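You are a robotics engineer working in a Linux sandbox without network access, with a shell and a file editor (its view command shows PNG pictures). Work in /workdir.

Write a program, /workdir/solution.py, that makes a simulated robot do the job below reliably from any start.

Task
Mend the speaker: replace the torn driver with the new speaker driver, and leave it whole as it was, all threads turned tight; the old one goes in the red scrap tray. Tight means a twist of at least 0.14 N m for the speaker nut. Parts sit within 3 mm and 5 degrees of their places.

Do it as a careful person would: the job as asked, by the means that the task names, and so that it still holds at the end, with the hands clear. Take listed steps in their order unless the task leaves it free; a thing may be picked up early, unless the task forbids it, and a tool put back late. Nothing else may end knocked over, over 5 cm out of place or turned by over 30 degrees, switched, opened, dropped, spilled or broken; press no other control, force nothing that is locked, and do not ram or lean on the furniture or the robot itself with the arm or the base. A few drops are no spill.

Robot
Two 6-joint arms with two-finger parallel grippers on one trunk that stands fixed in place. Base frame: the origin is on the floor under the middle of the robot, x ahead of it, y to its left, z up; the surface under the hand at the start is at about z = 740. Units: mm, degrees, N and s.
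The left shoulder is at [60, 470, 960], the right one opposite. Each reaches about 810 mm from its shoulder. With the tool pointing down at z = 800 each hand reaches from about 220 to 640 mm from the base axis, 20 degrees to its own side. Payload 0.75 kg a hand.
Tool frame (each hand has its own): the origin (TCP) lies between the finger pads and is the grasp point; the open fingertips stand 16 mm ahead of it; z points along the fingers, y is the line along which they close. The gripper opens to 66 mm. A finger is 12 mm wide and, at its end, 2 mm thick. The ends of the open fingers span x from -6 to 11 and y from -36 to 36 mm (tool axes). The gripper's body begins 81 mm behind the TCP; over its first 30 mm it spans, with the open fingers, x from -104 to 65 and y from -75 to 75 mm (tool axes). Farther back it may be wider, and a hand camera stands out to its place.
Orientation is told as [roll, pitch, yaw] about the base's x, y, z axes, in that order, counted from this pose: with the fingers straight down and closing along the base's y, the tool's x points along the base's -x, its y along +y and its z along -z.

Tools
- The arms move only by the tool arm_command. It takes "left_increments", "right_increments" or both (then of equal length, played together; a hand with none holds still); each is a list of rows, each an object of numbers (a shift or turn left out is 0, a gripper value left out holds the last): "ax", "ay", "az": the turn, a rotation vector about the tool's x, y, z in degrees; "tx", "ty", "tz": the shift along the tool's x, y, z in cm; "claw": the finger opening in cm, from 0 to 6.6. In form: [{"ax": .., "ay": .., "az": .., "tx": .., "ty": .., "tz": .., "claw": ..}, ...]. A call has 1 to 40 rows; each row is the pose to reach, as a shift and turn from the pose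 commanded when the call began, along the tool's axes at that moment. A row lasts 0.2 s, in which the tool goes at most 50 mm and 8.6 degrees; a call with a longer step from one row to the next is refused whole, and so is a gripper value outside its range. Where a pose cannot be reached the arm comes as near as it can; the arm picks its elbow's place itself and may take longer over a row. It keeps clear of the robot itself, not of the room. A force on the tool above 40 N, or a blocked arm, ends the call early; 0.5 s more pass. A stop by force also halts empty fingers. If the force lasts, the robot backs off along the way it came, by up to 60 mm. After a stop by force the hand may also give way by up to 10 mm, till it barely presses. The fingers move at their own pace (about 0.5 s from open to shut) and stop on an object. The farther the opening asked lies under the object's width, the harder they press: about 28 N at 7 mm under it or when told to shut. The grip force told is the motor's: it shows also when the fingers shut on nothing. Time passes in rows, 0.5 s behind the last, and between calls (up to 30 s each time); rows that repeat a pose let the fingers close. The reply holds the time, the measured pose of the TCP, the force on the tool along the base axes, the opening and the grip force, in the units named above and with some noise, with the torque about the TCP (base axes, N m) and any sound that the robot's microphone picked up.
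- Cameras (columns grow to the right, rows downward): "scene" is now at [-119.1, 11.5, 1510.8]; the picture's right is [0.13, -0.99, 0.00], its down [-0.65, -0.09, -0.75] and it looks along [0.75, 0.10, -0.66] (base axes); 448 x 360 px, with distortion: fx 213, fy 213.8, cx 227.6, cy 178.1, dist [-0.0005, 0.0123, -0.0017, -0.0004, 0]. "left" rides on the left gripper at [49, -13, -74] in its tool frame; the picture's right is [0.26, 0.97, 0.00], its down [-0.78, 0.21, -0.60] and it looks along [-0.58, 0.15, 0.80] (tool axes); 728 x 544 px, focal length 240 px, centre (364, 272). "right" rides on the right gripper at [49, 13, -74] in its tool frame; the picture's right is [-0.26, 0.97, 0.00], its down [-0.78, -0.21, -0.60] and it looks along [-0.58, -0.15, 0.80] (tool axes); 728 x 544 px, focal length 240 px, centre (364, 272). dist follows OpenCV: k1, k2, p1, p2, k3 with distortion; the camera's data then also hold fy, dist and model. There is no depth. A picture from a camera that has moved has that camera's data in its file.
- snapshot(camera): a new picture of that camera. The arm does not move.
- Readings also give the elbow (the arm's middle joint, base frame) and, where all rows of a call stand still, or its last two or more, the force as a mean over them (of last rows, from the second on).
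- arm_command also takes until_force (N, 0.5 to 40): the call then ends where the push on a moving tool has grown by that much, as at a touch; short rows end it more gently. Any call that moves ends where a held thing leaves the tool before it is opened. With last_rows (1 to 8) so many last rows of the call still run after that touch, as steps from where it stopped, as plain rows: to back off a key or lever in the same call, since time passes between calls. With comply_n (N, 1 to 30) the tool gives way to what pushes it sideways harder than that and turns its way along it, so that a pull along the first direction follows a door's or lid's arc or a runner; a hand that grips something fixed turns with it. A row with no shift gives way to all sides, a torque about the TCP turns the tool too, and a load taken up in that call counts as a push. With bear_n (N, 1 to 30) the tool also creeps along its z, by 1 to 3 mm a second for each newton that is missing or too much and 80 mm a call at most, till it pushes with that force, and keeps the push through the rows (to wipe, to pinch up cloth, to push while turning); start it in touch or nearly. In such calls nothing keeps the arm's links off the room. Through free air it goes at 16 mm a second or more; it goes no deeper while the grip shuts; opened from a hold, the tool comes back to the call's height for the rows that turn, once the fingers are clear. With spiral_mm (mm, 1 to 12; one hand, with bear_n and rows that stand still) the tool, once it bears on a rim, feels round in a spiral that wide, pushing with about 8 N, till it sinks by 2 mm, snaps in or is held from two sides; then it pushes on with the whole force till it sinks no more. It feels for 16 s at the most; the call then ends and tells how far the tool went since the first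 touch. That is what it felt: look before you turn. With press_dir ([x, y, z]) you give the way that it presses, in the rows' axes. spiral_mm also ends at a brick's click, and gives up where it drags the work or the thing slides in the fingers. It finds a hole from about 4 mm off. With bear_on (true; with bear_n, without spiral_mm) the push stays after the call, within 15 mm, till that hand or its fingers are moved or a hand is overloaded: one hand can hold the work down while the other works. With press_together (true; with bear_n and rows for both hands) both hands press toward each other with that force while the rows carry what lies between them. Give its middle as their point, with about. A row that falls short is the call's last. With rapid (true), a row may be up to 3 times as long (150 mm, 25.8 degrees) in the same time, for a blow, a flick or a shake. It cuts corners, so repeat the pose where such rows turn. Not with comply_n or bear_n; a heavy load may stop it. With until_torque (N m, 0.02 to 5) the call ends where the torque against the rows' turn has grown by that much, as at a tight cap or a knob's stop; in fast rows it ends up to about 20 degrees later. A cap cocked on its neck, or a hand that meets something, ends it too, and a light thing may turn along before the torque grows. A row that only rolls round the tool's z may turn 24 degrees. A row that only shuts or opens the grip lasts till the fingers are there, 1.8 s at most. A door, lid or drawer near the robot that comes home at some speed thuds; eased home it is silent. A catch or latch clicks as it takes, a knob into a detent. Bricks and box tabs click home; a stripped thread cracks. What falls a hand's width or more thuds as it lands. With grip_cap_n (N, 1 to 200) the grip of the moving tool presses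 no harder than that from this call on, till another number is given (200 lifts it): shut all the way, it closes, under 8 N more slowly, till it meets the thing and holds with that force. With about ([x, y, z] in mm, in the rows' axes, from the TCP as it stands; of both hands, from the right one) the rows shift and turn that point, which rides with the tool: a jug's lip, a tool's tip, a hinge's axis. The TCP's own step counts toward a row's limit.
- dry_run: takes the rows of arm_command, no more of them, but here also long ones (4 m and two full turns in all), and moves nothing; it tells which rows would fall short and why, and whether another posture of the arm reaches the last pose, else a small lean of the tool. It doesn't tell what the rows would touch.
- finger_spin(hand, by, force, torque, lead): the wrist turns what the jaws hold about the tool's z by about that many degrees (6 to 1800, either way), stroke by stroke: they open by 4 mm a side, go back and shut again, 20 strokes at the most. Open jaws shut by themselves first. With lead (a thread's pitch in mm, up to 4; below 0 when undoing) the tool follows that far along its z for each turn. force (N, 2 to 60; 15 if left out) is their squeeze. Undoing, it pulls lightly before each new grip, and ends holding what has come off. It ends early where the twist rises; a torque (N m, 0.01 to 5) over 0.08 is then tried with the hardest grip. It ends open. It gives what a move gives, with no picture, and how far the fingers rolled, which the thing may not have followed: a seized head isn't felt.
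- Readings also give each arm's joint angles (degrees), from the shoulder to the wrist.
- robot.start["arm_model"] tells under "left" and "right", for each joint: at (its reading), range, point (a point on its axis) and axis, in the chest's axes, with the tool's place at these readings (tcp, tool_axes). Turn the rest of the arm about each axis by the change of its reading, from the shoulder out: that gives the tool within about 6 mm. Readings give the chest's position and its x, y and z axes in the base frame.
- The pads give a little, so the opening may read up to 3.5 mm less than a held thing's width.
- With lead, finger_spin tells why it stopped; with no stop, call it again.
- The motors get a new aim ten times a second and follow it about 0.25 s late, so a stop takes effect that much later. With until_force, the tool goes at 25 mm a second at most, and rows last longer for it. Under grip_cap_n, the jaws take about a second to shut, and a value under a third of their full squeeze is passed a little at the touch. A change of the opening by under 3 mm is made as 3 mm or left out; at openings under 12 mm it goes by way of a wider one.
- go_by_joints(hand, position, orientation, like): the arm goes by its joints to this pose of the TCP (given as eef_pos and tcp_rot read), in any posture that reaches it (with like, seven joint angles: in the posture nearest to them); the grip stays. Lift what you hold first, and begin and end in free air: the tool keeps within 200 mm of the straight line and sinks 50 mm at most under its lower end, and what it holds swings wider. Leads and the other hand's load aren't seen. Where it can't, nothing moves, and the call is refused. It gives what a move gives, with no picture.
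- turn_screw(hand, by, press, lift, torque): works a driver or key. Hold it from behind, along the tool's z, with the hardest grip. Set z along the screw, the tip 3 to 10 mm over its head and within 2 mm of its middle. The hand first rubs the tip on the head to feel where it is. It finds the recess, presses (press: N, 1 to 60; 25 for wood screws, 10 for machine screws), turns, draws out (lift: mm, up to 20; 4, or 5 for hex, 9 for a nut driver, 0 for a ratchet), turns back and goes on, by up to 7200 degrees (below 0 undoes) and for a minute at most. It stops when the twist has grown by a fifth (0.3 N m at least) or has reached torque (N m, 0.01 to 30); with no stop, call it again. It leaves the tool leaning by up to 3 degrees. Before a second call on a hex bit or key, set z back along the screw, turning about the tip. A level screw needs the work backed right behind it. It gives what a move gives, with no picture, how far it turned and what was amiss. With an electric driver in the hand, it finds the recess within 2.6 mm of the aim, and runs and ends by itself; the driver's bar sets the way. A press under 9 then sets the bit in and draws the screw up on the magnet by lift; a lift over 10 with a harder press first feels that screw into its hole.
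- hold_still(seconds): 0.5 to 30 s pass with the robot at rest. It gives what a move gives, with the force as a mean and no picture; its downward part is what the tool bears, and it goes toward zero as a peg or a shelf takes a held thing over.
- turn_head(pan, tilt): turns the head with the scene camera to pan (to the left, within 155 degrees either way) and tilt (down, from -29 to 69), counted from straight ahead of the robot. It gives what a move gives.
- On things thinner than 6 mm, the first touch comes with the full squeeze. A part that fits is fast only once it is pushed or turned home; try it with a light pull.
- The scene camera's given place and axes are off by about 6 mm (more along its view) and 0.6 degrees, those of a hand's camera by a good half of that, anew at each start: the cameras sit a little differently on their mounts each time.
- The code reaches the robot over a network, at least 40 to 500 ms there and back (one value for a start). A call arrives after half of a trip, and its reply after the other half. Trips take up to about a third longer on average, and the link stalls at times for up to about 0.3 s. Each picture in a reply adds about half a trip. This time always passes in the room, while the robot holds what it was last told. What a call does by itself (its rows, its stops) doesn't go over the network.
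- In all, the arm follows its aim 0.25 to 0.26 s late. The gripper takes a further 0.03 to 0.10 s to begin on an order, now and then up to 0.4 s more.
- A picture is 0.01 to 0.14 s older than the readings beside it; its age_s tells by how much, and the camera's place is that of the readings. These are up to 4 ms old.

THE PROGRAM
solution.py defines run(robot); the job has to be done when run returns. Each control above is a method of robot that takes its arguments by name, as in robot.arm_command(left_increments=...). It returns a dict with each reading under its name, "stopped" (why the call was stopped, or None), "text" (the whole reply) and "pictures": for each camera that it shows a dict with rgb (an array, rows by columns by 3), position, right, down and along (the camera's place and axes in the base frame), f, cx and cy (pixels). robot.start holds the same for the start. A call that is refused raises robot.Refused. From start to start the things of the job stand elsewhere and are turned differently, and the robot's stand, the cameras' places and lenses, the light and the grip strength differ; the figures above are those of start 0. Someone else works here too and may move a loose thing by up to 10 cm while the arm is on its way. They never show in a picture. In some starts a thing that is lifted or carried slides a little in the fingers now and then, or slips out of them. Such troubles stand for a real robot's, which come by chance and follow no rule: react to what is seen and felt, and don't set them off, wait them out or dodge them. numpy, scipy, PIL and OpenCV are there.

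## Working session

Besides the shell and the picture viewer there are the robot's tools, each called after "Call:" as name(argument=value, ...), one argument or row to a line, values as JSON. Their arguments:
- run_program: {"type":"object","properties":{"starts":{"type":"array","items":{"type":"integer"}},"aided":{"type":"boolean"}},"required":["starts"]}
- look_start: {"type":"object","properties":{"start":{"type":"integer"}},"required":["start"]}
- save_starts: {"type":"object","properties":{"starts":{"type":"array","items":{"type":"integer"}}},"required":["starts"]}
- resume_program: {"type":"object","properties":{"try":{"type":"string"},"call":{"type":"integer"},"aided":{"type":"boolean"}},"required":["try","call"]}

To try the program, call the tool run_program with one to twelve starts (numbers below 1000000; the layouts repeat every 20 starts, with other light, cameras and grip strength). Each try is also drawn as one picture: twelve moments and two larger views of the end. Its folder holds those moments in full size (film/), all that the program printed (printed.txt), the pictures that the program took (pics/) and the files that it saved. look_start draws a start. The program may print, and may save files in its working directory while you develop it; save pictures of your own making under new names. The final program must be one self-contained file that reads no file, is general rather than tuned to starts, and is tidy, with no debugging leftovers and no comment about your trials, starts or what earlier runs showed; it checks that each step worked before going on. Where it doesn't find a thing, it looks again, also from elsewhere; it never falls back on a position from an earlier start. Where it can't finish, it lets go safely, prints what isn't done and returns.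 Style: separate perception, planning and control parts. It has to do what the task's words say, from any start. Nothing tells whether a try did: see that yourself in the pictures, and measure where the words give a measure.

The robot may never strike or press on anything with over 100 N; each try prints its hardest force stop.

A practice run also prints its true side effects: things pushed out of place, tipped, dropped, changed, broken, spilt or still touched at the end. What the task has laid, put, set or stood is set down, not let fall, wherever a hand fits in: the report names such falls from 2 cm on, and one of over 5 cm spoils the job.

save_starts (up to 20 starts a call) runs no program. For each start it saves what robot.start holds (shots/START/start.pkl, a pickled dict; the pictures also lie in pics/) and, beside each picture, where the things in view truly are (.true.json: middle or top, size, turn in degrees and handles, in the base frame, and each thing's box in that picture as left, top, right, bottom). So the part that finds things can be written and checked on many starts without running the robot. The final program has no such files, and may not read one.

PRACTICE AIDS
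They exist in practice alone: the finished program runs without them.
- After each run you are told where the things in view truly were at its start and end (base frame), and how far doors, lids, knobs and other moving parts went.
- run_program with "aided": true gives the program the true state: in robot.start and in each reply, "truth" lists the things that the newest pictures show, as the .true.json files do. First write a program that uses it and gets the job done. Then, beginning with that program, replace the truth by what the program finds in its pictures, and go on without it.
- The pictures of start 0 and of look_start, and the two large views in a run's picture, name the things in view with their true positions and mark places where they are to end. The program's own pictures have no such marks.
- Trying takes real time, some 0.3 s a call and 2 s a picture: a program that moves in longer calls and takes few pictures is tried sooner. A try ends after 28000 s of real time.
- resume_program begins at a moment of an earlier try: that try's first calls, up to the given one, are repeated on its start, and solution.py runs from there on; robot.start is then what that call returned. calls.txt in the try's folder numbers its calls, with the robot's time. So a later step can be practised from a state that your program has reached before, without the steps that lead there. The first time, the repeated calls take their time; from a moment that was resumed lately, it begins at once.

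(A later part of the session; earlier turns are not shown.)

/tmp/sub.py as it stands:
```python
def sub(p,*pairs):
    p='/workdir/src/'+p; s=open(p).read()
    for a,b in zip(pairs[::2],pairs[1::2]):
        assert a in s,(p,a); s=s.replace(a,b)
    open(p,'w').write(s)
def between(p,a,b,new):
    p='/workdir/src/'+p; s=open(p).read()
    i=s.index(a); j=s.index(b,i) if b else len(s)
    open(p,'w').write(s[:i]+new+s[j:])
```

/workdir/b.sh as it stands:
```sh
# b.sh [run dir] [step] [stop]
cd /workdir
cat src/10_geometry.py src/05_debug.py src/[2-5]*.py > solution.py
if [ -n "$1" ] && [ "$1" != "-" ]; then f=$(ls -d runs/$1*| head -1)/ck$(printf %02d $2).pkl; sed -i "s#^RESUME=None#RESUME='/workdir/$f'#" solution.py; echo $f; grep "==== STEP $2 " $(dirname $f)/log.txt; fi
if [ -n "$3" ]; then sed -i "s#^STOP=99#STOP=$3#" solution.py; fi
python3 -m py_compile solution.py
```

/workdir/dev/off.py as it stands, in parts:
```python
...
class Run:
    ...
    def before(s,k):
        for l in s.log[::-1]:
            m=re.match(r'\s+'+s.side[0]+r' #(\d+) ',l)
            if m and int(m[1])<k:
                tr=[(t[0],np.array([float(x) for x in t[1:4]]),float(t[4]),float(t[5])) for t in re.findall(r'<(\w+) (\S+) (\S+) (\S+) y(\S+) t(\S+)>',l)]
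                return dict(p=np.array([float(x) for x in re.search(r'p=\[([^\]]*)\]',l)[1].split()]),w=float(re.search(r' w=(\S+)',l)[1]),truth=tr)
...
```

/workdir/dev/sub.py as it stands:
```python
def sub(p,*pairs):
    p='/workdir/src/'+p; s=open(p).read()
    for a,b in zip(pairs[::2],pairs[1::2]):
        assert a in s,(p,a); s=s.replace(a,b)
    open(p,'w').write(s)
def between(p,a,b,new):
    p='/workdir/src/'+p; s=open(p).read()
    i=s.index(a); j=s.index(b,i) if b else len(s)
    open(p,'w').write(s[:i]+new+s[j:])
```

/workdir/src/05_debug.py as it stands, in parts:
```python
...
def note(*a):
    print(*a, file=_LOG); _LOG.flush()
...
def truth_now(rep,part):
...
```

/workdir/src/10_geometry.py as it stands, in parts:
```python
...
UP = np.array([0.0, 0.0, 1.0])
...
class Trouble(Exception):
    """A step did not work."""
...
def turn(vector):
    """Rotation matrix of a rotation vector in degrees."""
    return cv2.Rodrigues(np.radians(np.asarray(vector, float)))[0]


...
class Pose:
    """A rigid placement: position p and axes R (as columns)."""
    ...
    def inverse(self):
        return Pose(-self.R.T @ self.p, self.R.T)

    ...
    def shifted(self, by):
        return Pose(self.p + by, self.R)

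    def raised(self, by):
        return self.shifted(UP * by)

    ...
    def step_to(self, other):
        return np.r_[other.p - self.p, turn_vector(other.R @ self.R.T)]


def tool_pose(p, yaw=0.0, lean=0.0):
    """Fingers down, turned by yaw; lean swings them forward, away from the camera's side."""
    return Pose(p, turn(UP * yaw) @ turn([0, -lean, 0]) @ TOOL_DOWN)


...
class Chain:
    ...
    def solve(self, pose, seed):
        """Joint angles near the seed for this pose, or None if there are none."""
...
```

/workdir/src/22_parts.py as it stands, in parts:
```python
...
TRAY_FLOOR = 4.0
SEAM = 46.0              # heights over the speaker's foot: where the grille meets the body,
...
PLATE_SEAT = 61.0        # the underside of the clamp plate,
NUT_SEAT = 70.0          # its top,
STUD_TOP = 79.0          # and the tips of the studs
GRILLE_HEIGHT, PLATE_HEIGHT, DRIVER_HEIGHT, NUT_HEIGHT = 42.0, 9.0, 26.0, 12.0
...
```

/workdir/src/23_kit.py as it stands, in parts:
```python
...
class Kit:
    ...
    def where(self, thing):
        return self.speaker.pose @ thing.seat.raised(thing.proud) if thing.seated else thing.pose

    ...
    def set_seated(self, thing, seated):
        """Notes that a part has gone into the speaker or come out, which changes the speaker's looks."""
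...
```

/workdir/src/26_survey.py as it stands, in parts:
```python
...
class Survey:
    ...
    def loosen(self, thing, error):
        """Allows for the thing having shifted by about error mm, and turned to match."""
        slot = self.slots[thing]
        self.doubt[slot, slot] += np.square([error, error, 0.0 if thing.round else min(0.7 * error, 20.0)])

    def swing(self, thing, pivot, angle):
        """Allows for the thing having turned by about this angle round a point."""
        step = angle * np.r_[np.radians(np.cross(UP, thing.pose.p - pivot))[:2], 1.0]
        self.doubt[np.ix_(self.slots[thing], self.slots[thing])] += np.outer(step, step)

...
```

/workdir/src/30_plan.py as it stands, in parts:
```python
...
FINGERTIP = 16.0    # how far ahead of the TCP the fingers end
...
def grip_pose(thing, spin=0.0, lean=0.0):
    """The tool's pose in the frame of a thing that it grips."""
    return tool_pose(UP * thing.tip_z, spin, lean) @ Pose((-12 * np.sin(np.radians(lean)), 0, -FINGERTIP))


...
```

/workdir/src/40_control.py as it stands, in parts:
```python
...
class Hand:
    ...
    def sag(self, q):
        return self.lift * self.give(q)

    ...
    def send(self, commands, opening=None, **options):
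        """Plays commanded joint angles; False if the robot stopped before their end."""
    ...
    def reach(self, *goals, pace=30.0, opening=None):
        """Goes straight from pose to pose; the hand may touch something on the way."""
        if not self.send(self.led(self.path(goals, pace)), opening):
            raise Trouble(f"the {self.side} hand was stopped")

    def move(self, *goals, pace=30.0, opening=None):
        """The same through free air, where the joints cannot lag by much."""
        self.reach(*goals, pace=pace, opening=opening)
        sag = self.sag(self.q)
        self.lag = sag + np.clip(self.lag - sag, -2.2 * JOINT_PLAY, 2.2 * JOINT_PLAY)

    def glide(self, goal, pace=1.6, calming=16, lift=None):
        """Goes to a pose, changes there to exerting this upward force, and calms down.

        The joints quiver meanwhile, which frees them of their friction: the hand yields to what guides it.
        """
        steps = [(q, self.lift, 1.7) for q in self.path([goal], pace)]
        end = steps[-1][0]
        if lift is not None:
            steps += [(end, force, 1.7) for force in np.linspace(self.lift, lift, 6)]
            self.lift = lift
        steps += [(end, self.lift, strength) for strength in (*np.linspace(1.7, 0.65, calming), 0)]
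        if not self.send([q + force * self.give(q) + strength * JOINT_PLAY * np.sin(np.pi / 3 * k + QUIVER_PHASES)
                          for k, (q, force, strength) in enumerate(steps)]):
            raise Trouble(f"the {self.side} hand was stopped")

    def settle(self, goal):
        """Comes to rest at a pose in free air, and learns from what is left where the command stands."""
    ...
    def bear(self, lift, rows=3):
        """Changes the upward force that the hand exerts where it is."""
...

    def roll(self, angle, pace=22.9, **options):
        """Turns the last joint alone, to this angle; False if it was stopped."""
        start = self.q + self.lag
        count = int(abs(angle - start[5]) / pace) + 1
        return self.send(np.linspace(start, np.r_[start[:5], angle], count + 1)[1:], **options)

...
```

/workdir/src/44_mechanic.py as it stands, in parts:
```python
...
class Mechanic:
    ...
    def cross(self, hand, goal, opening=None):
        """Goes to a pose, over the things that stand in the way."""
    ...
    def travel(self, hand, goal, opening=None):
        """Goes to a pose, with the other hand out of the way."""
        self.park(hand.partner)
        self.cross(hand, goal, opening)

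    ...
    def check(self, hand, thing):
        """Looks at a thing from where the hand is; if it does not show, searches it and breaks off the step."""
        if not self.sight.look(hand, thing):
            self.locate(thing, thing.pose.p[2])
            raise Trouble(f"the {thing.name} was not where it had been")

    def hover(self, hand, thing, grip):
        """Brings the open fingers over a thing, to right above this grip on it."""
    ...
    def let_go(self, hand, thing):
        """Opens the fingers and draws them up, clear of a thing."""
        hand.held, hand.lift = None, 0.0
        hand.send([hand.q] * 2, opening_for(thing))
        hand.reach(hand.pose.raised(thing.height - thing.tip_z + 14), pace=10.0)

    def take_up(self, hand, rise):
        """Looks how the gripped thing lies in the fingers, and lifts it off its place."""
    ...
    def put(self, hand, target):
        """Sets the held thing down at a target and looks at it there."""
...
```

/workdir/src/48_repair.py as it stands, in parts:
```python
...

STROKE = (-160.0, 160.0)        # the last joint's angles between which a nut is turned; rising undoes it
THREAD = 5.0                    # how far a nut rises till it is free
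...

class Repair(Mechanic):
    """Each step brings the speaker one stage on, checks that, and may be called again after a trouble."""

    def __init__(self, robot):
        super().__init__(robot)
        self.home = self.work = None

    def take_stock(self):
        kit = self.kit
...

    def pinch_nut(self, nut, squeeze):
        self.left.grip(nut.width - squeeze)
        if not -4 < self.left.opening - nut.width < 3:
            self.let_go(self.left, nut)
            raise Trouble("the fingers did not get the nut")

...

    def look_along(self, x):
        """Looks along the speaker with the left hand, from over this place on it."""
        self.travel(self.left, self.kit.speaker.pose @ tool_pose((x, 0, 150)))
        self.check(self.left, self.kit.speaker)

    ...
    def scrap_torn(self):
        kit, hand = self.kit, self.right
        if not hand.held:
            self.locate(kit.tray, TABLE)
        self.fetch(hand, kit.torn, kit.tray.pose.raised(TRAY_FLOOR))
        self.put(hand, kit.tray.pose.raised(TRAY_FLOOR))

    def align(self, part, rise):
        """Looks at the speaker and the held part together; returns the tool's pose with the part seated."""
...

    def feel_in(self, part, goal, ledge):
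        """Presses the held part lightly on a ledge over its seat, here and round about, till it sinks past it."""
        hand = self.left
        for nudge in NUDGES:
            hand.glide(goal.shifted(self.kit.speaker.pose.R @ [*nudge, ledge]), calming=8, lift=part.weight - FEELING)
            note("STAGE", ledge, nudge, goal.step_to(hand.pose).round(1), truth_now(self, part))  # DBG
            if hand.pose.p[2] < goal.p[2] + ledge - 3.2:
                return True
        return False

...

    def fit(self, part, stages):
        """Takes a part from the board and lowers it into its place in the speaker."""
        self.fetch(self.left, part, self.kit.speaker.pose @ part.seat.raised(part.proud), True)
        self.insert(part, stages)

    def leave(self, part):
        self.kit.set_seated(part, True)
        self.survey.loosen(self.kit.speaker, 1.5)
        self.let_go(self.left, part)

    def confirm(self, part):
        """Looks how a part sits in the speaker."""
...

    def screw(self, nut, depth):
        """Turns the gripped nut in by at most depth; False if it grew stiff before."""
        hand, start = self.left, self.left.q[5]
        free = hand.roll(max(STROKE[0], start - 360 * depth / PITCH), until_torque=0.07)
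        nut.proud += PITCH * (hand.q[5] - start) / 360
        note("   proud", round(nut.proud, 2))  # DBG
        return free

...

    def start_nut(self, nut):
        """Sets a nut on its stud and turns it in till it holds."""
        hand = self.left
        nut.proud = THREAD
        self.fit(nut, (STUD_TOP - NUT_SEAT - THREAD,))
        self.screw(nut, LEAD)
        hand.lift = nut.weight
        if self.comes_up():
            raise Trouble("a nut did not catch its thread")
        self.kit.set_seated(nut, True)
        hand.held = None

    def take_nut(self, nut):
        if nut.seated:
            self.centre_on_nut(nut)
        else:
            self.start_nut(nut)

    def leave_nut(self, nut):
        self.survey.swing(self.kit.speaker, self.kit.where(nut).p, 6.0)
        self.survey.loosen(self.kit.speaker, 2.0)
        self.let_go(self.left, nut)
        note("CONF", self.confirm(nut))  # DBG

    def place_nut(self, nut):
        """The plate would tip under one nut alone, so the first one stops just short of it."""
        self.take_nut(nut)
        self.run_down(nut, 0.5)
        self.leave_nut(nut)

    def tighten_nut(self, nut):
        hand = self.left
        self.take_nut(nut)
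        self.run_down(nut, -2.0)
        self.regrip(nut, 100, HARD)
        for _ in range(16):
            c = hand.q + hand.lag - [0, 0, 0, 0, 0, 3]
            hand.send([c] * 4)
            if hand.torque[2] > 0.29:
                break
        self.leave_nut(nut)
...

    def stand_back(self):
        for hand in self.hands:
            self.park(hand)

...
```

```bash
cd /workdir; python3 - <<'E'
exec(open('/workdir/dev/sub.py').read())
between('40_control.py','    def roll(self',None,'''    def upright(self, height):
        """The command that keeps the TCP over its present place, at this height and pointing straight down."""
        pose = self.pose
        goal = Pose([*pose.p[:2], height], turn(np.degrees(np.cross(pose.R[:, 2], -UP))) @ pose.R)
        q = self.chain.solve(goal, self.q + self.offset) - self.offset
        return q + self.sag(q)

    def roll(self, angle, height, pace=22.9, **options):
        """Turns the upright tool by its last joint, to this angle; False if it was stopped."""
        start = self.upright(height)
        count = int(abs(angle - start[5]) / pace) + 1
        return self.send(np.linspace(start, np.r_[start[:5], angle], count + 1), **options)

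    def grip(self, opening):
        self.send([self.q + self.lag] * 2, opening)
''')
sub('40_control.py','np.linspace(self.lift, lift, 6)]','np.linspace(self.lift, lift, 9)]',
'for strength in (*np.linspace(1.7, 0.65, calming), 0)]','for strength in (*np.linspace(1.7, 0.65, calming), 0, 0)]')
between('48_repair.py','STROKE = ','class Repair','''STROKE = (-135.0, 135.0)        # the last joint's angles between which a nut is turned; rising undoes it
THREAD, PITCH = 5.0, 0.8        # how far a nut rises till it is free, and with each turn
LIGHT, HARD = 3.5, 22.0         # how far under a nut's width the fingers are told to go
SNUG, TIGHT = 0.07, 0.21        # twists, in N m, at which a nut touches the plate and is safely tight
FEELING = 5.0                   # the push with which a part feels for its seat
NUDGES = [(0, 0), (2, 0), (-2, 0), (0, 2), (0, -2)]


''')
between('48_repair.py','    def pinch_nut','    def look_along','''    def nut_height(self, nut):
        return (self.kit.where(nut) @ grip_pose(nut)).p[2]

    def check_pinch(self, nut):
        hand = self.left
        if not -4 < hand.opening - nut.width < 3 or abs(hand.pose.p[2] - self.nut_height(nut)) > 4.5:
            self.leave_nut(nut)
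            raise Trouble("the fingers did not hold the nut")

    def regrip(self, nut, angle, squeeze):
        """Takes a new grip on a nut, with the last joint at this angle.

        A grip across the last one brings the nut onto the wrist's axis.
        """
        hand = self.left
        hand.lift = 0.0
        hand.send([hand.upright(self.nut_height(nut))] * 2, nut.width + 24)
        hand.roll(angle, self.nut_height(nut))
        hand.grip(nut.width - squeeze)
        self.check_pinch(nut)

    def twist(self, nut, by, pace=22.9, **options):
        """Turns the gripped nut out (or in) by up to one stroke and this many degrees; False if it grew stiff."""
        hand, start = self.left, self.left.q[5]
        hand.lift = 0.0 if by > 0 else -2.0
        free = hand.roll(np.clip(start + by, *STROKE), self.nut_height(nut), pace, **options)
        nut.proud += PITCH * (hand.q[5] - start) / 360
        note("   proud", round(nut.proud, 2))  # DBG
        self.check_pinch(nut)
        return free

    def centre_on_nut(self, nut):
        """Lowers the fingers round a nut on its stud and grips it."""
        hand = self.left
        self.hover(hand, nut, grip_pose(nut))
        hand.glide(self.kit.where(nut) @ grip_pose(nut), 4.0, 8)
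        hand.grip(nut.width - LIGHT)
        self.check_pinch(nut)

    def leave_nut(self, nut):
        self.survey.swing(self.kit.speaker, self.kit.where(nut).p, 6.0)
        self.survey.loosen(self.kit.speaker, 2.0)
        self.let_go(self.left, nut)

    def comes_up(self):
        """Tries with a light pull whether the gripped nut is free; if not, the hand eases off again."""
        hand, start = self.left, self.left.pose
        hand.glide(start, lift=4.0)
        note("PULL", round(hand.pose.p[2] - start.p[2], 1), hand.force)  # DBG
        if hand.force[2] > -2.6:
            return True
        hand.glide(start, calming=6, lift=0.0)
        return False

    def undo_nut(self, nut):
        hand = self.left
        self.centre_on_nut(nut)
        self.regrip(nut, hand.q[5] - 90, HARD)
        self.twist(nut, 90, 8.0)
        for _ in range(20):
            left = max(90.0, (THREAD + 0.2 - nut.proud) * 360 / PITCH)
            last = left <= STROKE[1] - STROKE[0]
            self.regrip(nut, STROKE[0], HARD if last else LIGHT)
            self.twist(nut, 360 if last else left)
            nut.proud = min(nut.proud, THREAD)
            if last and self.comes_up():
                self.survey.swing(self.kit.speaker, self.kit.where(nut).p, 6.0)
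                hand.held, hand.hold = nut, grip_pose(nut).inverse()
                return self.take_up(hand, 12.0)
        self.leave_nut(nut)
        raise Trouble("a nut did not come free")

''')
between('48_repair.py','    def feel_in','    def fit(self','''    def feel_in(self, part, goal, ledge, depth):
        """Presses the held part on a ledge over its seat, here and round about, till it sinks this deep past it."""
        hand = self.left
        for nudge in NUDGES:
            hand.lift = part.weight
            hand.glide(goal.shifted(self.kit.speaker.pose.R @ [*nudge, ledge + 1]), 2.5, 6, part.weight - FEELING)
            note("STAGE", ledge, nudge, goal.step_to(hand.pose).round(1), hand.force, truth_now(self, part))  # DBG
            if hand.pose.p[2] < goal.p[2] + ledge - depth:
                return True
        return False

    def insert(self, part, ledges):
        """Lowers the held part onto its seat; ledges are the heights over it at which it may catch."""
        hand = self.left
        clear = max(ledges[0], STUD_TOP - part.seat.p[2] - part.proud) + 8
        for depth in (3.7, 3.0, 2.2):
            goal = self.align(part, clear)
            hand.move(goal.raised(clear))
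            hand.settle(goal.raised(ledges[0] + 6))
            if all(self.feel_in(part, goal, ledge, depth) for ledge in ledges):
                return hand.glide(goal, 2.5, 6)
            hand.lift = part.weight
            hand.glide(goal.raised(clear), 4.0, 8)
        raise Trouble(f"the {part.name} did not go onto its seat")

''')
between('48_repair.py','    def screw(self','    def stand_back','''    def start_nut(self, nut):
        """Sets a nut on its stud and turns it in till it holds."""
        hand = self.left
        nut.proud = THREAD
        self.fit(nut, (STUD_TOP - NUT_SEAT - THREAD,))
        start = hand.q[5]
        hand.roll(STROKE[0], hand.pose.p[2])
        turned = start - hand.q[5]
        if self.comes_up():
            hand.lift = nut.weight
            hand.move(hand.pose.raised(10))
            raise Trouble("a nut did not catch its thread")
        self.kit.set_seated(nut, True)
        nut.proud -= PITCH * turned / 360
        hand.held = None

    def run_down(self, nut, gap):
        """Turns a nut in till it stands this gap over its seat; False if it grew stiff before."""
        if nut.seated:
            self.centre_on_nut(nut)
            self.regrip(nut, self.left.q[5] - 90, LIGHT)
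        else:
            self.start_nut(nut)
        while nut.proud > gap + 0.05:
            self.regrip(nut, STROKE[1], LIGHT)
            if not self.twist(nut, (gap - nut.proud) * 360 / PITCH, **({"until_torque": SNUG} if nut.proud < 1.6 else {})):
                return False
        return True

    def place_nut(self, nut):
        """The plate would tip under one nut alone, so the first one stops just short of it."""
        self.run_down(nut, 0.5)
        self.leave_nut(nut)

    def tighten_nut(self, nut):
        hand = self.left
        self.run_down(nut, -2.0)
        self.regrip(nut, STROKE[1], HARD)
        for t in (0.1, 0.15, 0.2, 0.25) + ((0.3, 0.35, 0.45) if nut is self.kit.nuts[0] else ()):
            free = self.twist(nut, -60, 2.0, until_torque=t)
            c = hand.q + hand.lag - [0, 0, 0, 0, 0, 2.5]
            hand.send([c] * 4)
            if free:
                break
            hand.send([c + [0, 0, 0, 0, 0, 1.0]] * 2, 30)
            hand.grip(0)
        self.leave_nut(nut)

    def press_home(self):
        """Pushes harder and harder, till the grille snaps in; tells whether it did."""
        hand, start = self.left, self.left.pose
        for push in np.arange(6.0, 36.0, 2.0):
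            hand.bear(-push, 2)
            snapped = "snap" in hand.text
            if snapped or hand.force[2] > 34.5 or hand.pose.p[2] < start.p[2] - 9:
                break
        hand.bear(0.0)
        return snapped

    def fit_grille(self):
        grille, hand = self.kit.grille, self.left
        if not grille.seated:
            self.fit(grille, (STUD_TOP - SEAM, NUT_SEAT - SEAM, PLATE_SEAT - SEAM))
            self.fast = "snap" in hand.text or self.press_home()
            self.leave(grille)
        self.confirm(grille)
        if not self.fast:
            top = self.kit.where(grille) @ tool_pose(UP * (GRILLE_HEIGHT + FINGERTIP))
            hand.move(top.raised(12), opening=20.0)
            hand.glide(top, 2.5, 6, -FEELING)
            self.fast = "snap" in hand.text or self.press_home()
            hand.reach(top.raised(25))
        if not self.fast:
            raise Trouble("the grille did not snap in")

''')
sub('48_repair.py','self.home = self.work = None','self.home = self.work = None\n        self.fast = False           # has the grille snapped in again?',
'''        self.put(hand, kit.tray.pose.raised(TRAY_FLOOR))
''','''        self.survey.loosen(kit.tray, 2.0)
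        self.travel(hand, kit.tray.pose.raised(TRAY_FLOOR + 90) @ hand.hold.inverse())
        self.check(hand, kit.tray)
        self.put(hand, kit.tray.pose.raised(TRAY_FLOOR))
''')
E
sh b.sh; grep -n "def scrap_torn" -A12 src/48_repair.py
```

```text
215:    def scrap_torn(self):
216-        kit, hand = self.kit, self.right
217-        if not hand.held:
218-            self.locate(kit.tray, TABLE)
219-        self.fetch(hand, kit.torn, kit.tray.pose.raised(TRAY_FLOOR))
220-        self.survey.loosen(kit.tray, 2.0)
221-        self.travel(hand, kit.tray.pose.raised(TRAY_FLOOR + 90) @ hand.hold.inverse())
222-        self.check(hand, kit.tray)
223-        self.put(hand, kit.tray.pose.raised(TRAY_FLOOR))
224-
225-    def align(self, part, rise):
226-        """Looks at the speaker and the held part together; returns the tool's pose with the part seated."""
227-        kit, hand = self.kit, self.left
```

```bash
cd /workdir && ls -la . src dev | head -100 && cat b.sh && wc -l src/* solution.py
```

```text
.:
total 144
drwxr-xr-x  9 agent agent  4096 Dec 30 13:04 .
drwxr-xr-x 22 root  root   4096 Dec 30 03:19 ..
drwxr-xr-x  2 agent agent  4096 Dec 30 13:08 __pycache__
-rw-r--r--  1 agent agent   419 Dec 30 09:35 b.sh
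drwxr-xr-x  2 agent agent  4096 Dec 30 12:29 dev
-rw-r--r--  1 agent agent   281 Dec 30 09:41 lg.sh
-rw-r--r--  1 agent agent   482 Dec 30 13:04 lg2.sh
drwxr-xr-x  2 agent agent  4096 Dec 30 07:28 pics
drwxr-xr-x 41 agent agent  4096 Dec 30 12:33 runs
drwxr-xr-x 22 agent agent  4096 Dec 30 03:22 shots
-rw-r--r--  1 agent agent 94874 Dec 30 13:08 solution.py
drwxr-xr-x  2 agent agent  4096 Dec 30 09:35 src
drwxr-xr-x  3 agent agent  4096 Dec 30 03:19 start0

dev:
total 202344
drwxr-xr-x 2 agent agent     4096 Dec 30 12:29 .
drwxr-xr-x 9 agent agent     4096 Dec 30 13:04 ..
-rw-r--r-- 1 agent agent     4020 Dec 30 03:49 base.py
-rw-r--r-- 1 agent agent     1923 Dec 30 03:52 cal.py
-rw-r--r-- 1 agent agent 34504051 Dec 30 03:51 cal13.pkl
-rw-r--r-- 1 agent agent 34504051 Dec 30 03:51 cal19.pkl
-rw-r--r-- 1 agent agent     1481 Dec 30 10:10 cal2.py
-rw-r--r-- 1 agent agent 34504051 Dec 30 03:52 cal4.pkl
-rw-r--r-- 1 agent agent 34511550 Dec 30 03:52 calb13.pkl
-rw-r--r-- 1 agent agent 34511550 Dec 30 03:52 calb19.pkl
-rw-r--r-- 1 agent agent 34511649 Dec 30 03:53 calb4.pkl
-rw-r--r-- 1 agent agent      731 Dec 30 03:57 col.py
-rw-r--r-- 1 agent agent     2749 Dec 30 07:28 dims.py
-rw-r--r-- 1 agent agent      826 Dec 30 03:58 e1.py
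-rw-r--r-- 1 agent agent     2590 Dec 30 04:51 e2.py
-rw-r--r-- 1 agent agent      730 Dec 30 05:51 e3.py
-rw-r--r-- 1 agent agent     1895 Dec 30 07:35 e4.py
-rw-r--r-- 1 agent agent     1478 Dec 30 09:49 e5.py
-rw-r--r-- 1 agent agent      422 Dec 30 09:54 e6.py
-rw-r--r-- 1 agent agent      676 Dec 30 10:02 e7.py
-rw-r--r-- 1 agent agent     4338 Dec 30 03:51 ef.py
-rw-r--r-- 1 agent agent     1688 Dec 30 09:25 env.py
-rw-r--r-- 1 agent agent     4068 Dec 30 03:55 fing.pkl
-rw-r--r-- 1 agent agent     5907 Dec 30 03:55 fing.py
-rw-r--r-- 1 agent agent     7138 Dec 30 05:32 hack.py
-rw-r--r-- 1 agent agent      673 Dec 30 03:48 lib.py
-rw-r--r-- 1 agent agent      659 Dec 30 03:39 mont.py
-rw-r--r-- 1 agent agent      479 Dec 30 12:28 n1.py
-rw-r--r-- 1 agent agent     1311 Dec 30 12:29 n2.py
-rw-r--r-- 1 agent agent     1653 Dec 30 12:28 off.py
-rw-r--r-- 1 agent agent     2505 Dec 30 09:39 plancheck.py
-rw-r--r-- 1 agent agent      525 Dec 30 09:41 sees.py
-rw-r--r-- 1 agent agent      697 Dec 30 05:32 show.py
-rw-r--r-- 1 agent agent     5148 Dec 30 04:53 state12.pkl
-rw-r--r-- 1 agent agent      331 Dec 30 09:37 sub.py

src:
total 124
drwxr-xr-x 2 agent agent  4096 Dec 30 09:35 .
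drwxr-xr-x 9 agent agent  4096 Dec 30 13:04 ..
-rw-r--r-- 1 agent agent  4827 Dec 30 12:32 05_debug.py
-rw-r--r-- 1 agent agent  7033 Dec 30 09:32 10_geometry.py
-rw-r--r-- 1 agent agent  5433 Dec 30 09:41 20_camera.py
-rw-r--r-- 1 agent agent  5371 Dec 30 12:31 22_parts.py
-rw-r--r-- 1 agent agent  2989 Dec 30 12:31 23_kit.py
-rw-r--r-- 1 agent agent 11010 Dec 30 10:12 24_fit.py
-rw-r--r-- 1 agent agent  4827 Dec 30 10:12 26_survey.py
-rw-r--r-- 1 agent agent  6508 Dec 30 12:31 28_sight.py
-rw-r--r-- 1 agent agent  9101 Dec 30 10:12 30_plan.py
-rw-r--r-- 1 agent agent 10786 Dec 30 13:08 40_control.py
-rw-r--r-- 1 agent agent  8046 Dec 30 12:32 44_mechanic.py
-rw-r--r-- 1 agent agent 18943 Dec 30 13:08 48_repair.py
# b.sh [run dir] [step] [stop]
cd /workdir
cat src/10_geometry.py src/05_debug.py src/[2-5]*.py > solution.py
if [ -n "$1" ] && [ "$1" != "-" ]; then f=$(ls -d runs/$1*| head -1)/ck$(printf %02d $2).pkl; sed -i "s#^RESUME=None#RESUME='/workdir/$f'#" solution.py; echo $f; grep "==== STEP $2 " $(dirname $f)/log.txt; fi
if [ -n "$3" ]; then sed -i "s#^STOP=99#STOP=$3#" solution.py; fi
python3 -m py_compile solution.py
    80 src/05_debug.py
   196 src/10_geometry.py
   114 src/20_camera.py
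   110 src/22_parts.py
    54 src/23_kit.py
   206 src/24_fit.py
    96 src/26_survey.py
   123 src/28_sight.py
   181 src/30_plan.py
   214 src/40_control.py
   166 src/44_mechanic.py
   442 src/48_repair.py
  1982 solution.py
  3964 total
```

```bash
cd /workdir && cat src/40_control* src/44_mechanic*
```

```text
# =============================================================================
# Control: one arm
# =============================================================================

JOINT_PLAY = np.array([0.30, 0.74, 0.22, 0.18, 0.18, 0.35])      # degrees that friction holds a joint back
JOINT_STIFFNESS = np.radians([60, 200, 180, 70, 55, 20])         # N m a degree
QUIVER_PHASES = np.radians([0, 90, 90, 180, 270, 45])


def eased(count):
    """Shares of a way that start and end gently."""
    shares = np.arange(1, count + 1) / count
    return 0.5 * shares + 0.5 * shares ** 2 * (3 - 2 * shares)


class Hand:
    """Moves one arm. Poses given to it are true ones: it allows for the joints' misreading,
    for their friction and for their giving way under a load."""

    def __init__(self, robot, side):
        self.robot, self.side = robot, side
        self.chain = Chain(robot.start, side)
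        self.q = np.array(robot.start[side + "_joint angles"], float)[Chain.JOINTS]
        self.offset = np.zeros(6)   # true joint angles less the read ones
        self.lag = np.zeros(6)      # commanded joint angles less the read ones
        self.lift = 0.0             # upward force that the hand is to exert
        self.held = None            # the thing in the fingers
        self.hold = None            # and its pose in the tool's frame
        self.partner = None         # the other hand
        self.absorb(robot.start)
        self.from_camera = told_pose(robot.start["pictures"][side]).inverse() @ self.pose

    def take_angles(self, tool, rough):
        """The tool's pose is told more finely than the joint angles, so these are worked out from it."""
        exact = self.chain.solve(tool, rough)
        q = rough if exact is None or np.abs(exact - rough).max() > 1.5 else exact
        self.lag, self.q = self.lag - (q - self.q), q

    def absorb_picture(self, picture):
        self.take_angles(told_pose(picture) @ self.from_camera, self.q)

    def absorb(self, reply):
        """Takes over the readings of a reply."""
        side = self.side
        axes = Rotation.from_euler("xyz", reply[side + "_tcp_rot"], degrees=True).as_matrix()
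        self.take_angles(Pose(reply[side + "_eef_pos"], axes @ TOOL_DOWN),
                         np.array(reply[side + "_joint angles"], float)[Chain.JOINTS])
        self.opening = float(reply[side + "_grip_width"])
        self.force = np.array(reply[side + "_force"], float)
        self.torque = np.array(reply[side + "_ft_torque"], float)
        self.stopped, self.text = reply["stopped"], reply["text"]
        if "commanded pose" in self.text:
            self.lag = np.zeros(6)

    @property
    def pose(self):
        return self.chain.pose(self.q + self.offset)

    @property
    def hang(self):
        """How far the hand, with what it holds, reaches down from the TCP."""
        return max(FINGERTIP, -(self.pose.R @ self.hold.p)[2]) if self.held else FINGERTIP

    def give(self, q):
        """The lag with which the joints exert one newton upward."""
        return np.degrees(self.chain.forward(q)[1][2]) / 1000 / JOINT_STIFFNESS

    def sag(self, q):
        return self.lift * self.give(q)

    def rows(self, commands, opening=None):
        """Rows for arm_command that lead through these commanded joint angles."""
        start = self.chain.pose(self.q + self.lag).inverse()
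        rows = []
        for q in commands:
            step = start @ self.chain.pose(q)
            row = dict(zip(("tx", "ty", "tz", "ax", "ay", "az"),
                           map(float, np.r_[step.p / 10, turn_vector(step.R)])))
            if opening is not None:
                row["claw"] = float(np.clip(opening, 0, OPEN)) / 10
            rows.append(row)
        return rows

    def spaced(self, commands):
        """Splits steps that are too long for one row."""
        result, last = [], self.q + self.lag
        for q in commands:
            step = self.chain.pose(last).step_to(self.chain.pose(q))
            count = int(max(np.linalg.norm(step[:3]) / 44, np.linalg.norm(step[3:]) / 7.8,
                            np.abs(q - last).max() / 12)) + 1
            if np.abs(q - last)[:5].max() < 1e-6:
                count = int(abs(q[5] - last[5]) / 23) + 1
            result += [last + (q - last) * k / count for k in range(1, count + 1)]
            last = q
        return result

    def send(self, commands, opening=None, **options):
        """Plays commanded joint angles; False if the robot stopped before their end."""
        commands = self.spaced(commands)
        for first in range(0, len(commands), 40):
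            part = commands[first:first + 40]
            reply = self.robot.arm_command(**{self.side + "_increments": self.rows(part, opening)}, **options)
            self.lag = part[-1] - self.q
            self.absorb(reply)
            self.partner.absorb(reply)
            note(f"  {self.side[0]} #{calls()} t={reply['time']} n={len(part)} p={self.pose.p.round(1)} q6={self.q[5]:.0f} lag={self.lag.round(1)} F={self.force} T={self.torque} w={self.opening} {options or ''} {extra(reply)} {brief(reply)}")  # DBG
            if self.held and ("left the tool" in self.text or self.opening < self.held.width - 7):
                raise Slipped(f"the {self.held.name} slipped out of the fingers", self)
            if "out of reach" in self.text and np.abs(self.lag).max() > 4:
                self.halt()
                raise Trouble(f"the {self.side} arm could not go its way")
            if self.stopped:
                break
        return not self.stopped

    def halt(self):
        """Takes the command back to where the joints are."""
        self.send([self.q + self.sag(self.q)])

    def within_reach(self, pose):
        """This pose, drawn towards the shoulder as far as need be."""
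        wrist = self.chain.wrist(pose)
        too_far = np.linalg.norm(wrist[:2]) - np.sqrt(max(STRETCH ** 2 - wrist[2] ** 2, 0.0))
        return pose.shifted(-unit(wrist * [1, 1, 0]) * max(too_far, 0.0))

    def path(self, goals, pace):
        """Read joint angles, about pace mm apart, along the straight ways from pose to pose."""
        start, q, path = self.pose, self.q + self.offset, []
        for goal in goals:
            near = np.abs(start.step_to(goal)[3:]).max() < 15 and np.linalg.norm(goal.p - start.p) < 100
            end = self.chain.solve(goal, q) if near else self.chain.posture(goal)
            if self.chain.slack(end) < 0:
                raise Trouble(f"the {self.side} hand cannot reach {goal.p.round()}")
            count = int(np.ceil(1.3 * max(np.linalg.norm(goal.p - start.p) / pace, np.abs(end - q).max() / 7, 0.5)))
            for share in eased(count):
                seed = q + (end - q) * share
                straight = self.chain.solve(Pose(start.p + (goal.p - start.p) * share, self.chain.pose(seed).R), seed)
                usable = self.chain.slack(straight) > 0 and np.abs(straight - seed).max() < 40
                path.append((straight if usable else seed) - self.offset)
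            start, q = goal, end
        return path

    def led(self, path):
        """Commands that make the joints follow a path: each leads by its friction's play."""
        commands, last, lead = [], self.q, np.clip(self.lag - self.sag(self.q), -JOINT_PLAY, JOINT_PLAY)
        for q in path:
            moving = np.abs(q - last) > 0.03
            lead, last = np.where(moving, np.sign(q - last) * JOINT_PLAY, lead), np.where(moving, q, last)
            commands.append(q + self.sag(q) + lead)
        return commands

    def reach(self, *goals, pace=30.0, opening=None):
        """Goes straight from pose to pose; the hand may touch something on the way."""
        if not self.send(self.led(self.path(goals, pace)), opening):
            raise Trouble(f"the {self.side} hand was stopped")

    def move(self, *goals, pace=30.0, opening=None):
        """The same through free air, where the joints cannot lag by much."""
        self.reach(*goals, pace=pace, opening=opening)
        sag = self.sag(self.q)
        self.lag = sag + np.clip(self.lag - sag, -2.2 * JOINT_PLAY, 2.2 * JOINT_PLAY)

    def glide(self, goal, pace=1.6, calming=16, lift=None):
        """Goes to a pose, changes there to exerting this upward force, and calms down.

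        The joints quiver meanwhile, which frees them of their friction: the hand yields to what guides it.
        """
        steps = [(q, self.lift, 1.7) for q in self.path([goal], pace)]
        end = steps[-1][0]
        if lift is not None:
            steps += [(end, force, 1.7) for force in np.linspace(self.lift, lift, 9)]
            self.lift = lift
        steps += [(end, self.lift, strength) for strength in (*np.linspace(1.7, 0.65, calming), 0, 0)]
        if not self.send([q + force * self.give(q) + strength * JOINT_PLAY * np.sin(np.pi / 3 * k + QUIVER_PHASES)
                          for k, (q, force, strength) in enumerate(steps)]):
            raise Trouble(f"the {self.side} hand was stopped")

    def settle(self, goal):
        """Comes to rest at a pose in free air, and learns from what is left where the command stands."""
        for kept, tolerance in ((0.2, 1.0), (0.5, 1.8), (0.6, 2.5), (0.6, 2.5)):
            self.glide(goal, 8.0)
            sag = self.sag(self.q)
            self.lag = sag + kept * (self.lag - sag)
            error = self.pose.step_to(goal)
            note(f"    settle {error.round(1)}")  # DBG
            if np.linalg.norm(error[:2]) < tolerance and abs(error[2]) < 2 * tolerance:
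                break

    def bear(self, lift, rows=3):
        """Changes the upward force that the hand exerts where it is."""
        before = self.sag(self.q)
        self.lift = lift
        change = self.sag(self.q) - before
        if not self.send([self.q + self.lag + change * (k + 1) / rows for k in range(rows)]):
            self.lift = self.partner.lift = 0.0
            raise Trouble(f"the {self.side} hand was stopped")

    def upright(self, height):
        """The command that keeps the TCP over its present place, at this height and pointing straight down."""
        pose = self.pose
        goal = Pose([*pose.p[:2], height], turn(np.degrees(np.cross(pose.R[:, 2], -UP))) @ pose.R)
        q = self.chain.solve(goal, self.q + self.offset) - self.offset
        return q + self.sag(q)

    def roll(self, angle, height, pace=22.9, **options):
        """Turns the upright tool by its last joint, to this angle; False if it was stopped."""
        start = self.upright(height)
        count = int(abs(angle - start[5]) / pace) + 1
        return self.send(np.linspace(start, np.r_[start[:5], angle], count + 1), **options)

    def grip(self, opening):
        self.send([self.q + self.lag] * 2, opening)


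# =============================================================================
# Control: finding, taking and setting down
# =============================================================================

PARKING = {"left": tool_pose((340, 470, 1000)), "right": tool_pose((340, -470, 1000))}
HEAD_TURNS = [(8, 41), (-12, 46), (28, 46), (8, 58)]
TOUR = {"left": [(x, y) for x in (300, 440, 560) for y in (420, 150)],
        "right": [(x, y) for x in (300, 440, 560) for y in (-340, -110)]}


class Mechanic:
    """The two hands, guided by the cameras."""

    def __init__(self, robot):
        self.robot, self.kit = robot, Kit()
        self.left, self.right = self.hands = [Hand(robot, side) for side in ("left", "right")]
        self.left.partner, self.right.partner = self.right, self.left
        self.survey = Survey(self.hands, self.kit.things)
        self.sight = Sight(robot, self.survey, self.kit)
        self.bench = None

    def nearest(self, point):
        return min(self.hands, key=lambda hand: np.linalg.norm(point - hand.chain.shoulder))

    def cross(self, hand, goal, opening=None):
        """Goes to a pose, over the things that stand in the way."""
        start = hand.pose
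        floor = BOARD if hand.held is self.kit.speaker else BOARD + DRIVER_HEIGHT
        height = max(floor, skyline(self.kit, start.p, goal.p)) + hand.hang + 14
        corners = [hand.within_reach(pose.raised(height - pose.p[2])) for pose in (start, goal) if pose.p[2] < height - 2]
        direct = np.linalg.norm((goal.p - start.p)[:2]) < 6
        hand.move(*([] if direct else corners), goal, opening=opening)

    def park(self, hand):
        if np.linalg.norm(hand.pose.p - PARKING[hand.side].p) > 40:
            self.cross(hand, PARKING[hand.side])

    def travel(self, hand, goal, opening=None):
        """Goes to a pose, with the other hand out of the way."""
        self.park(hand.partner)
        self.cross(hand, goal, opening)

    def glance(self, hand, thing, rise=160.0, spin=0.0, radius=150.0):
        """Looks for a thing from high over its place."""
        self.travel(hand, viewpoint(hand, thing.pose.p + UP * thing.height / 2, rise, spin), None if hand.held else OPEN)
        return self.sight.look(hand, thing, radius)

    def locate(self, thing, level=BOARD):
        """Finds a thing afresh: near its last place, else in the scene camera's pictures, else on a tour with the hands."""
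        if thing.pose is not None:
            hand, last = self.nearest(thing.pose.p), thing.pose
            for rise, spin in ((160, 0), (200, 90), (200, -90)):
                self.survey.place(thing, last, 30.0)
                if self.glance(hand, thing, rise, spin):
                    return
        for pan, tilt in HEAD_TURNS if thing.width > 30 else ():
            for hand in self.hands:
                self.park(hand)
            self.robot.turn_head(pan=pan, tilt=tilt)
            if self.sight.spot(self.sight.overview(), thing, level) and self.glance(self.nearest(thing.pose.p), thing):
                return
        for hand in self.hands:
            for x, y in TOUR[hand.side]:
                self.survey.place(thing, Pose.level((x, y, level), 90.0), 30.0)
                if self.glance(hand, thing, 200.0, radius=200.0):
                    return
        thing.pose = None
        raise Trouble(f"the {thing.name} was not found")

    def check(self, hand, thing):
        """Looks at a thing from where the hand is; if it does not show, searches it and breaks off the step."""
        if not self.sight.look(hand, thing):
            self.locate(thing, thing.pose.p[2])
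            raise Trouble(f"the {thing.name} was not where it had been")

    def hover(self, hand, thing, grip):
        """Brings the open fingers over a thing, to right above this grip on it."""
        kit = self.kit
        anchor = kit.speaker if thing.seated else thing
        clear = thing.height - grip.p[2] + FINGERTIP + 9
        planned = kit.where(thing) @ grip
        back = 0 if anchor.round else 30 * unit(planned.R[:, 0] * [1, 1, 0])
        self.survey.loosen(anchor, 1.0)
        self.travel(hand, hand.within_reach(planned.raised(clear + 50).shifted(back)), OPEN)
        self.check(hand, anchor)
        for _ in range(3):
            goal = kit.where(thing) @ grip
            if np.abs(planned.step_to(goal)).max() > 35:
                raise Trouble(f"the {anchor.name} has been moved")
            hand.move(goal.raised(clear), opening=opening_for(thing))
            self.check(hand, anchor)
            if np.abs(goal.step_to(kit.where(thing) @ grip)).max() < 6:
                return hand.settle((kit.where(thing) @ grip).raised(clear))
        raise Trouble(f"the {anchor.name} does not keep its place")

    def close_on(self, hand, thing, grip):
        """Lowers the hovering hand and shuts the fingers on a thing."""
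        place = self.kit.where(thing)
        hand.glide(place @ grip, 5.0, 10)
        hand.grip(0)
        if not -5 < hand.opening - thing.width < 3:
            self.let_go(hand, thing)
            raise Trouble(f"the fingers did not get the {thing.name}")
        hand.held, hand.hold = thing, gripped_pose(thing, hand.pose.inverse() @ place)

    def let_go(self, hand, thing):
        """Opens the fingers and draws them up, clear of a thing."""
        hand.held, hand.lift = None, 0.0
        hand.send([hand.q] * 2, opening_for(thing))
        hand.reach(hand.pose.raised(thing.height - thing.tip_z + 14), pace=10.0)

    def take_up(self, hand, rise):
        """Looks how the gripped thing lies in the fingers, and lifts it off its place."""
        thing, start = hand.held, hand.pose
        self.sight.inspect(hand, self.sight.view(hand), standing=True)
        if thing.seated:
            self.kit.set_seated(thing, False)
            self.survey.loosen(self.kit.speaker, 1.5)
        thing.pose = None
        hand.lift = thing.weight
        hand.glide(start.raised(rise), 4.0)
        if hand.pose.p[2] < start.p[2] + rise / 2:
            raise Trouble(f"the {thing.name} did not come up")

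    def pick(self, carry):
        hand, thing = carry.hand, carry.thing
        self.hover(hand, thing, carry.grip)
        self.close_on(hand, thing, carry.grip)
        hand.hold = hand.hold @ Pose.level((0, 0, 0), -carry.spin)
        self.take_up(hand, 26.0 if thing.seated else 14.0)

    def put(self, hand, target):
        """Sets the held thing down at a target and looks at it there."""
        thing = hand.held
        self.travel(hand, (target @ hand.hold.inverse()).raised(14))
        self.sight.inspect(hand, self.sight.view(hand))
        hand.reach((target @ hand.hold.inverse()).raised(-4), pace=4.0)
        hand.bear(-1.5)
        self.survey.place(thing, Pose.level([*(hand.pose @ hand.hold).p[:2], target.p[2]], target.yaw), 2.0, hand)
        self.let_go(hand, thing)

    def shift(self, hand, thing, target):
        """Takes a thing to a target with this hand."""
        if hand.held is not thing:
            self.pick(plan_carry(self.kit, hand, thing, target))
        self.put(hand, target)

    def hand_on(self, thing, taker, near):
        """Puts a thing on a free place near a point, where the taker can pick it up."""
        plan = plan_handing(self.bench, self.hands, thing, taker, near)
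        if plan is None:
            raise Trouble(f"there is no place within reach for the {thing.name}")
        self.shift(plan[0], thing, plan[1])

    def fetch(self, hand, thing, target, into_speaker=False):
        """Gets a thing into a hand, gripped so that it can go to a target; first moves it within reach if need be."""
        if hand.held is thing:
            return
        if hand.partner.held is thing or plan_carry(self.kit, hand, thing, target, into_speaker) is None:
            self.hand_on(thing, hand, RELAY_PLACE)
        carry = plan_carry(self.kit, hand, thing, target, into_speaker)
        if carry is None:
            raise Trouble(f"the {thing.name} is out of reach")
        self.pick(carry)
```

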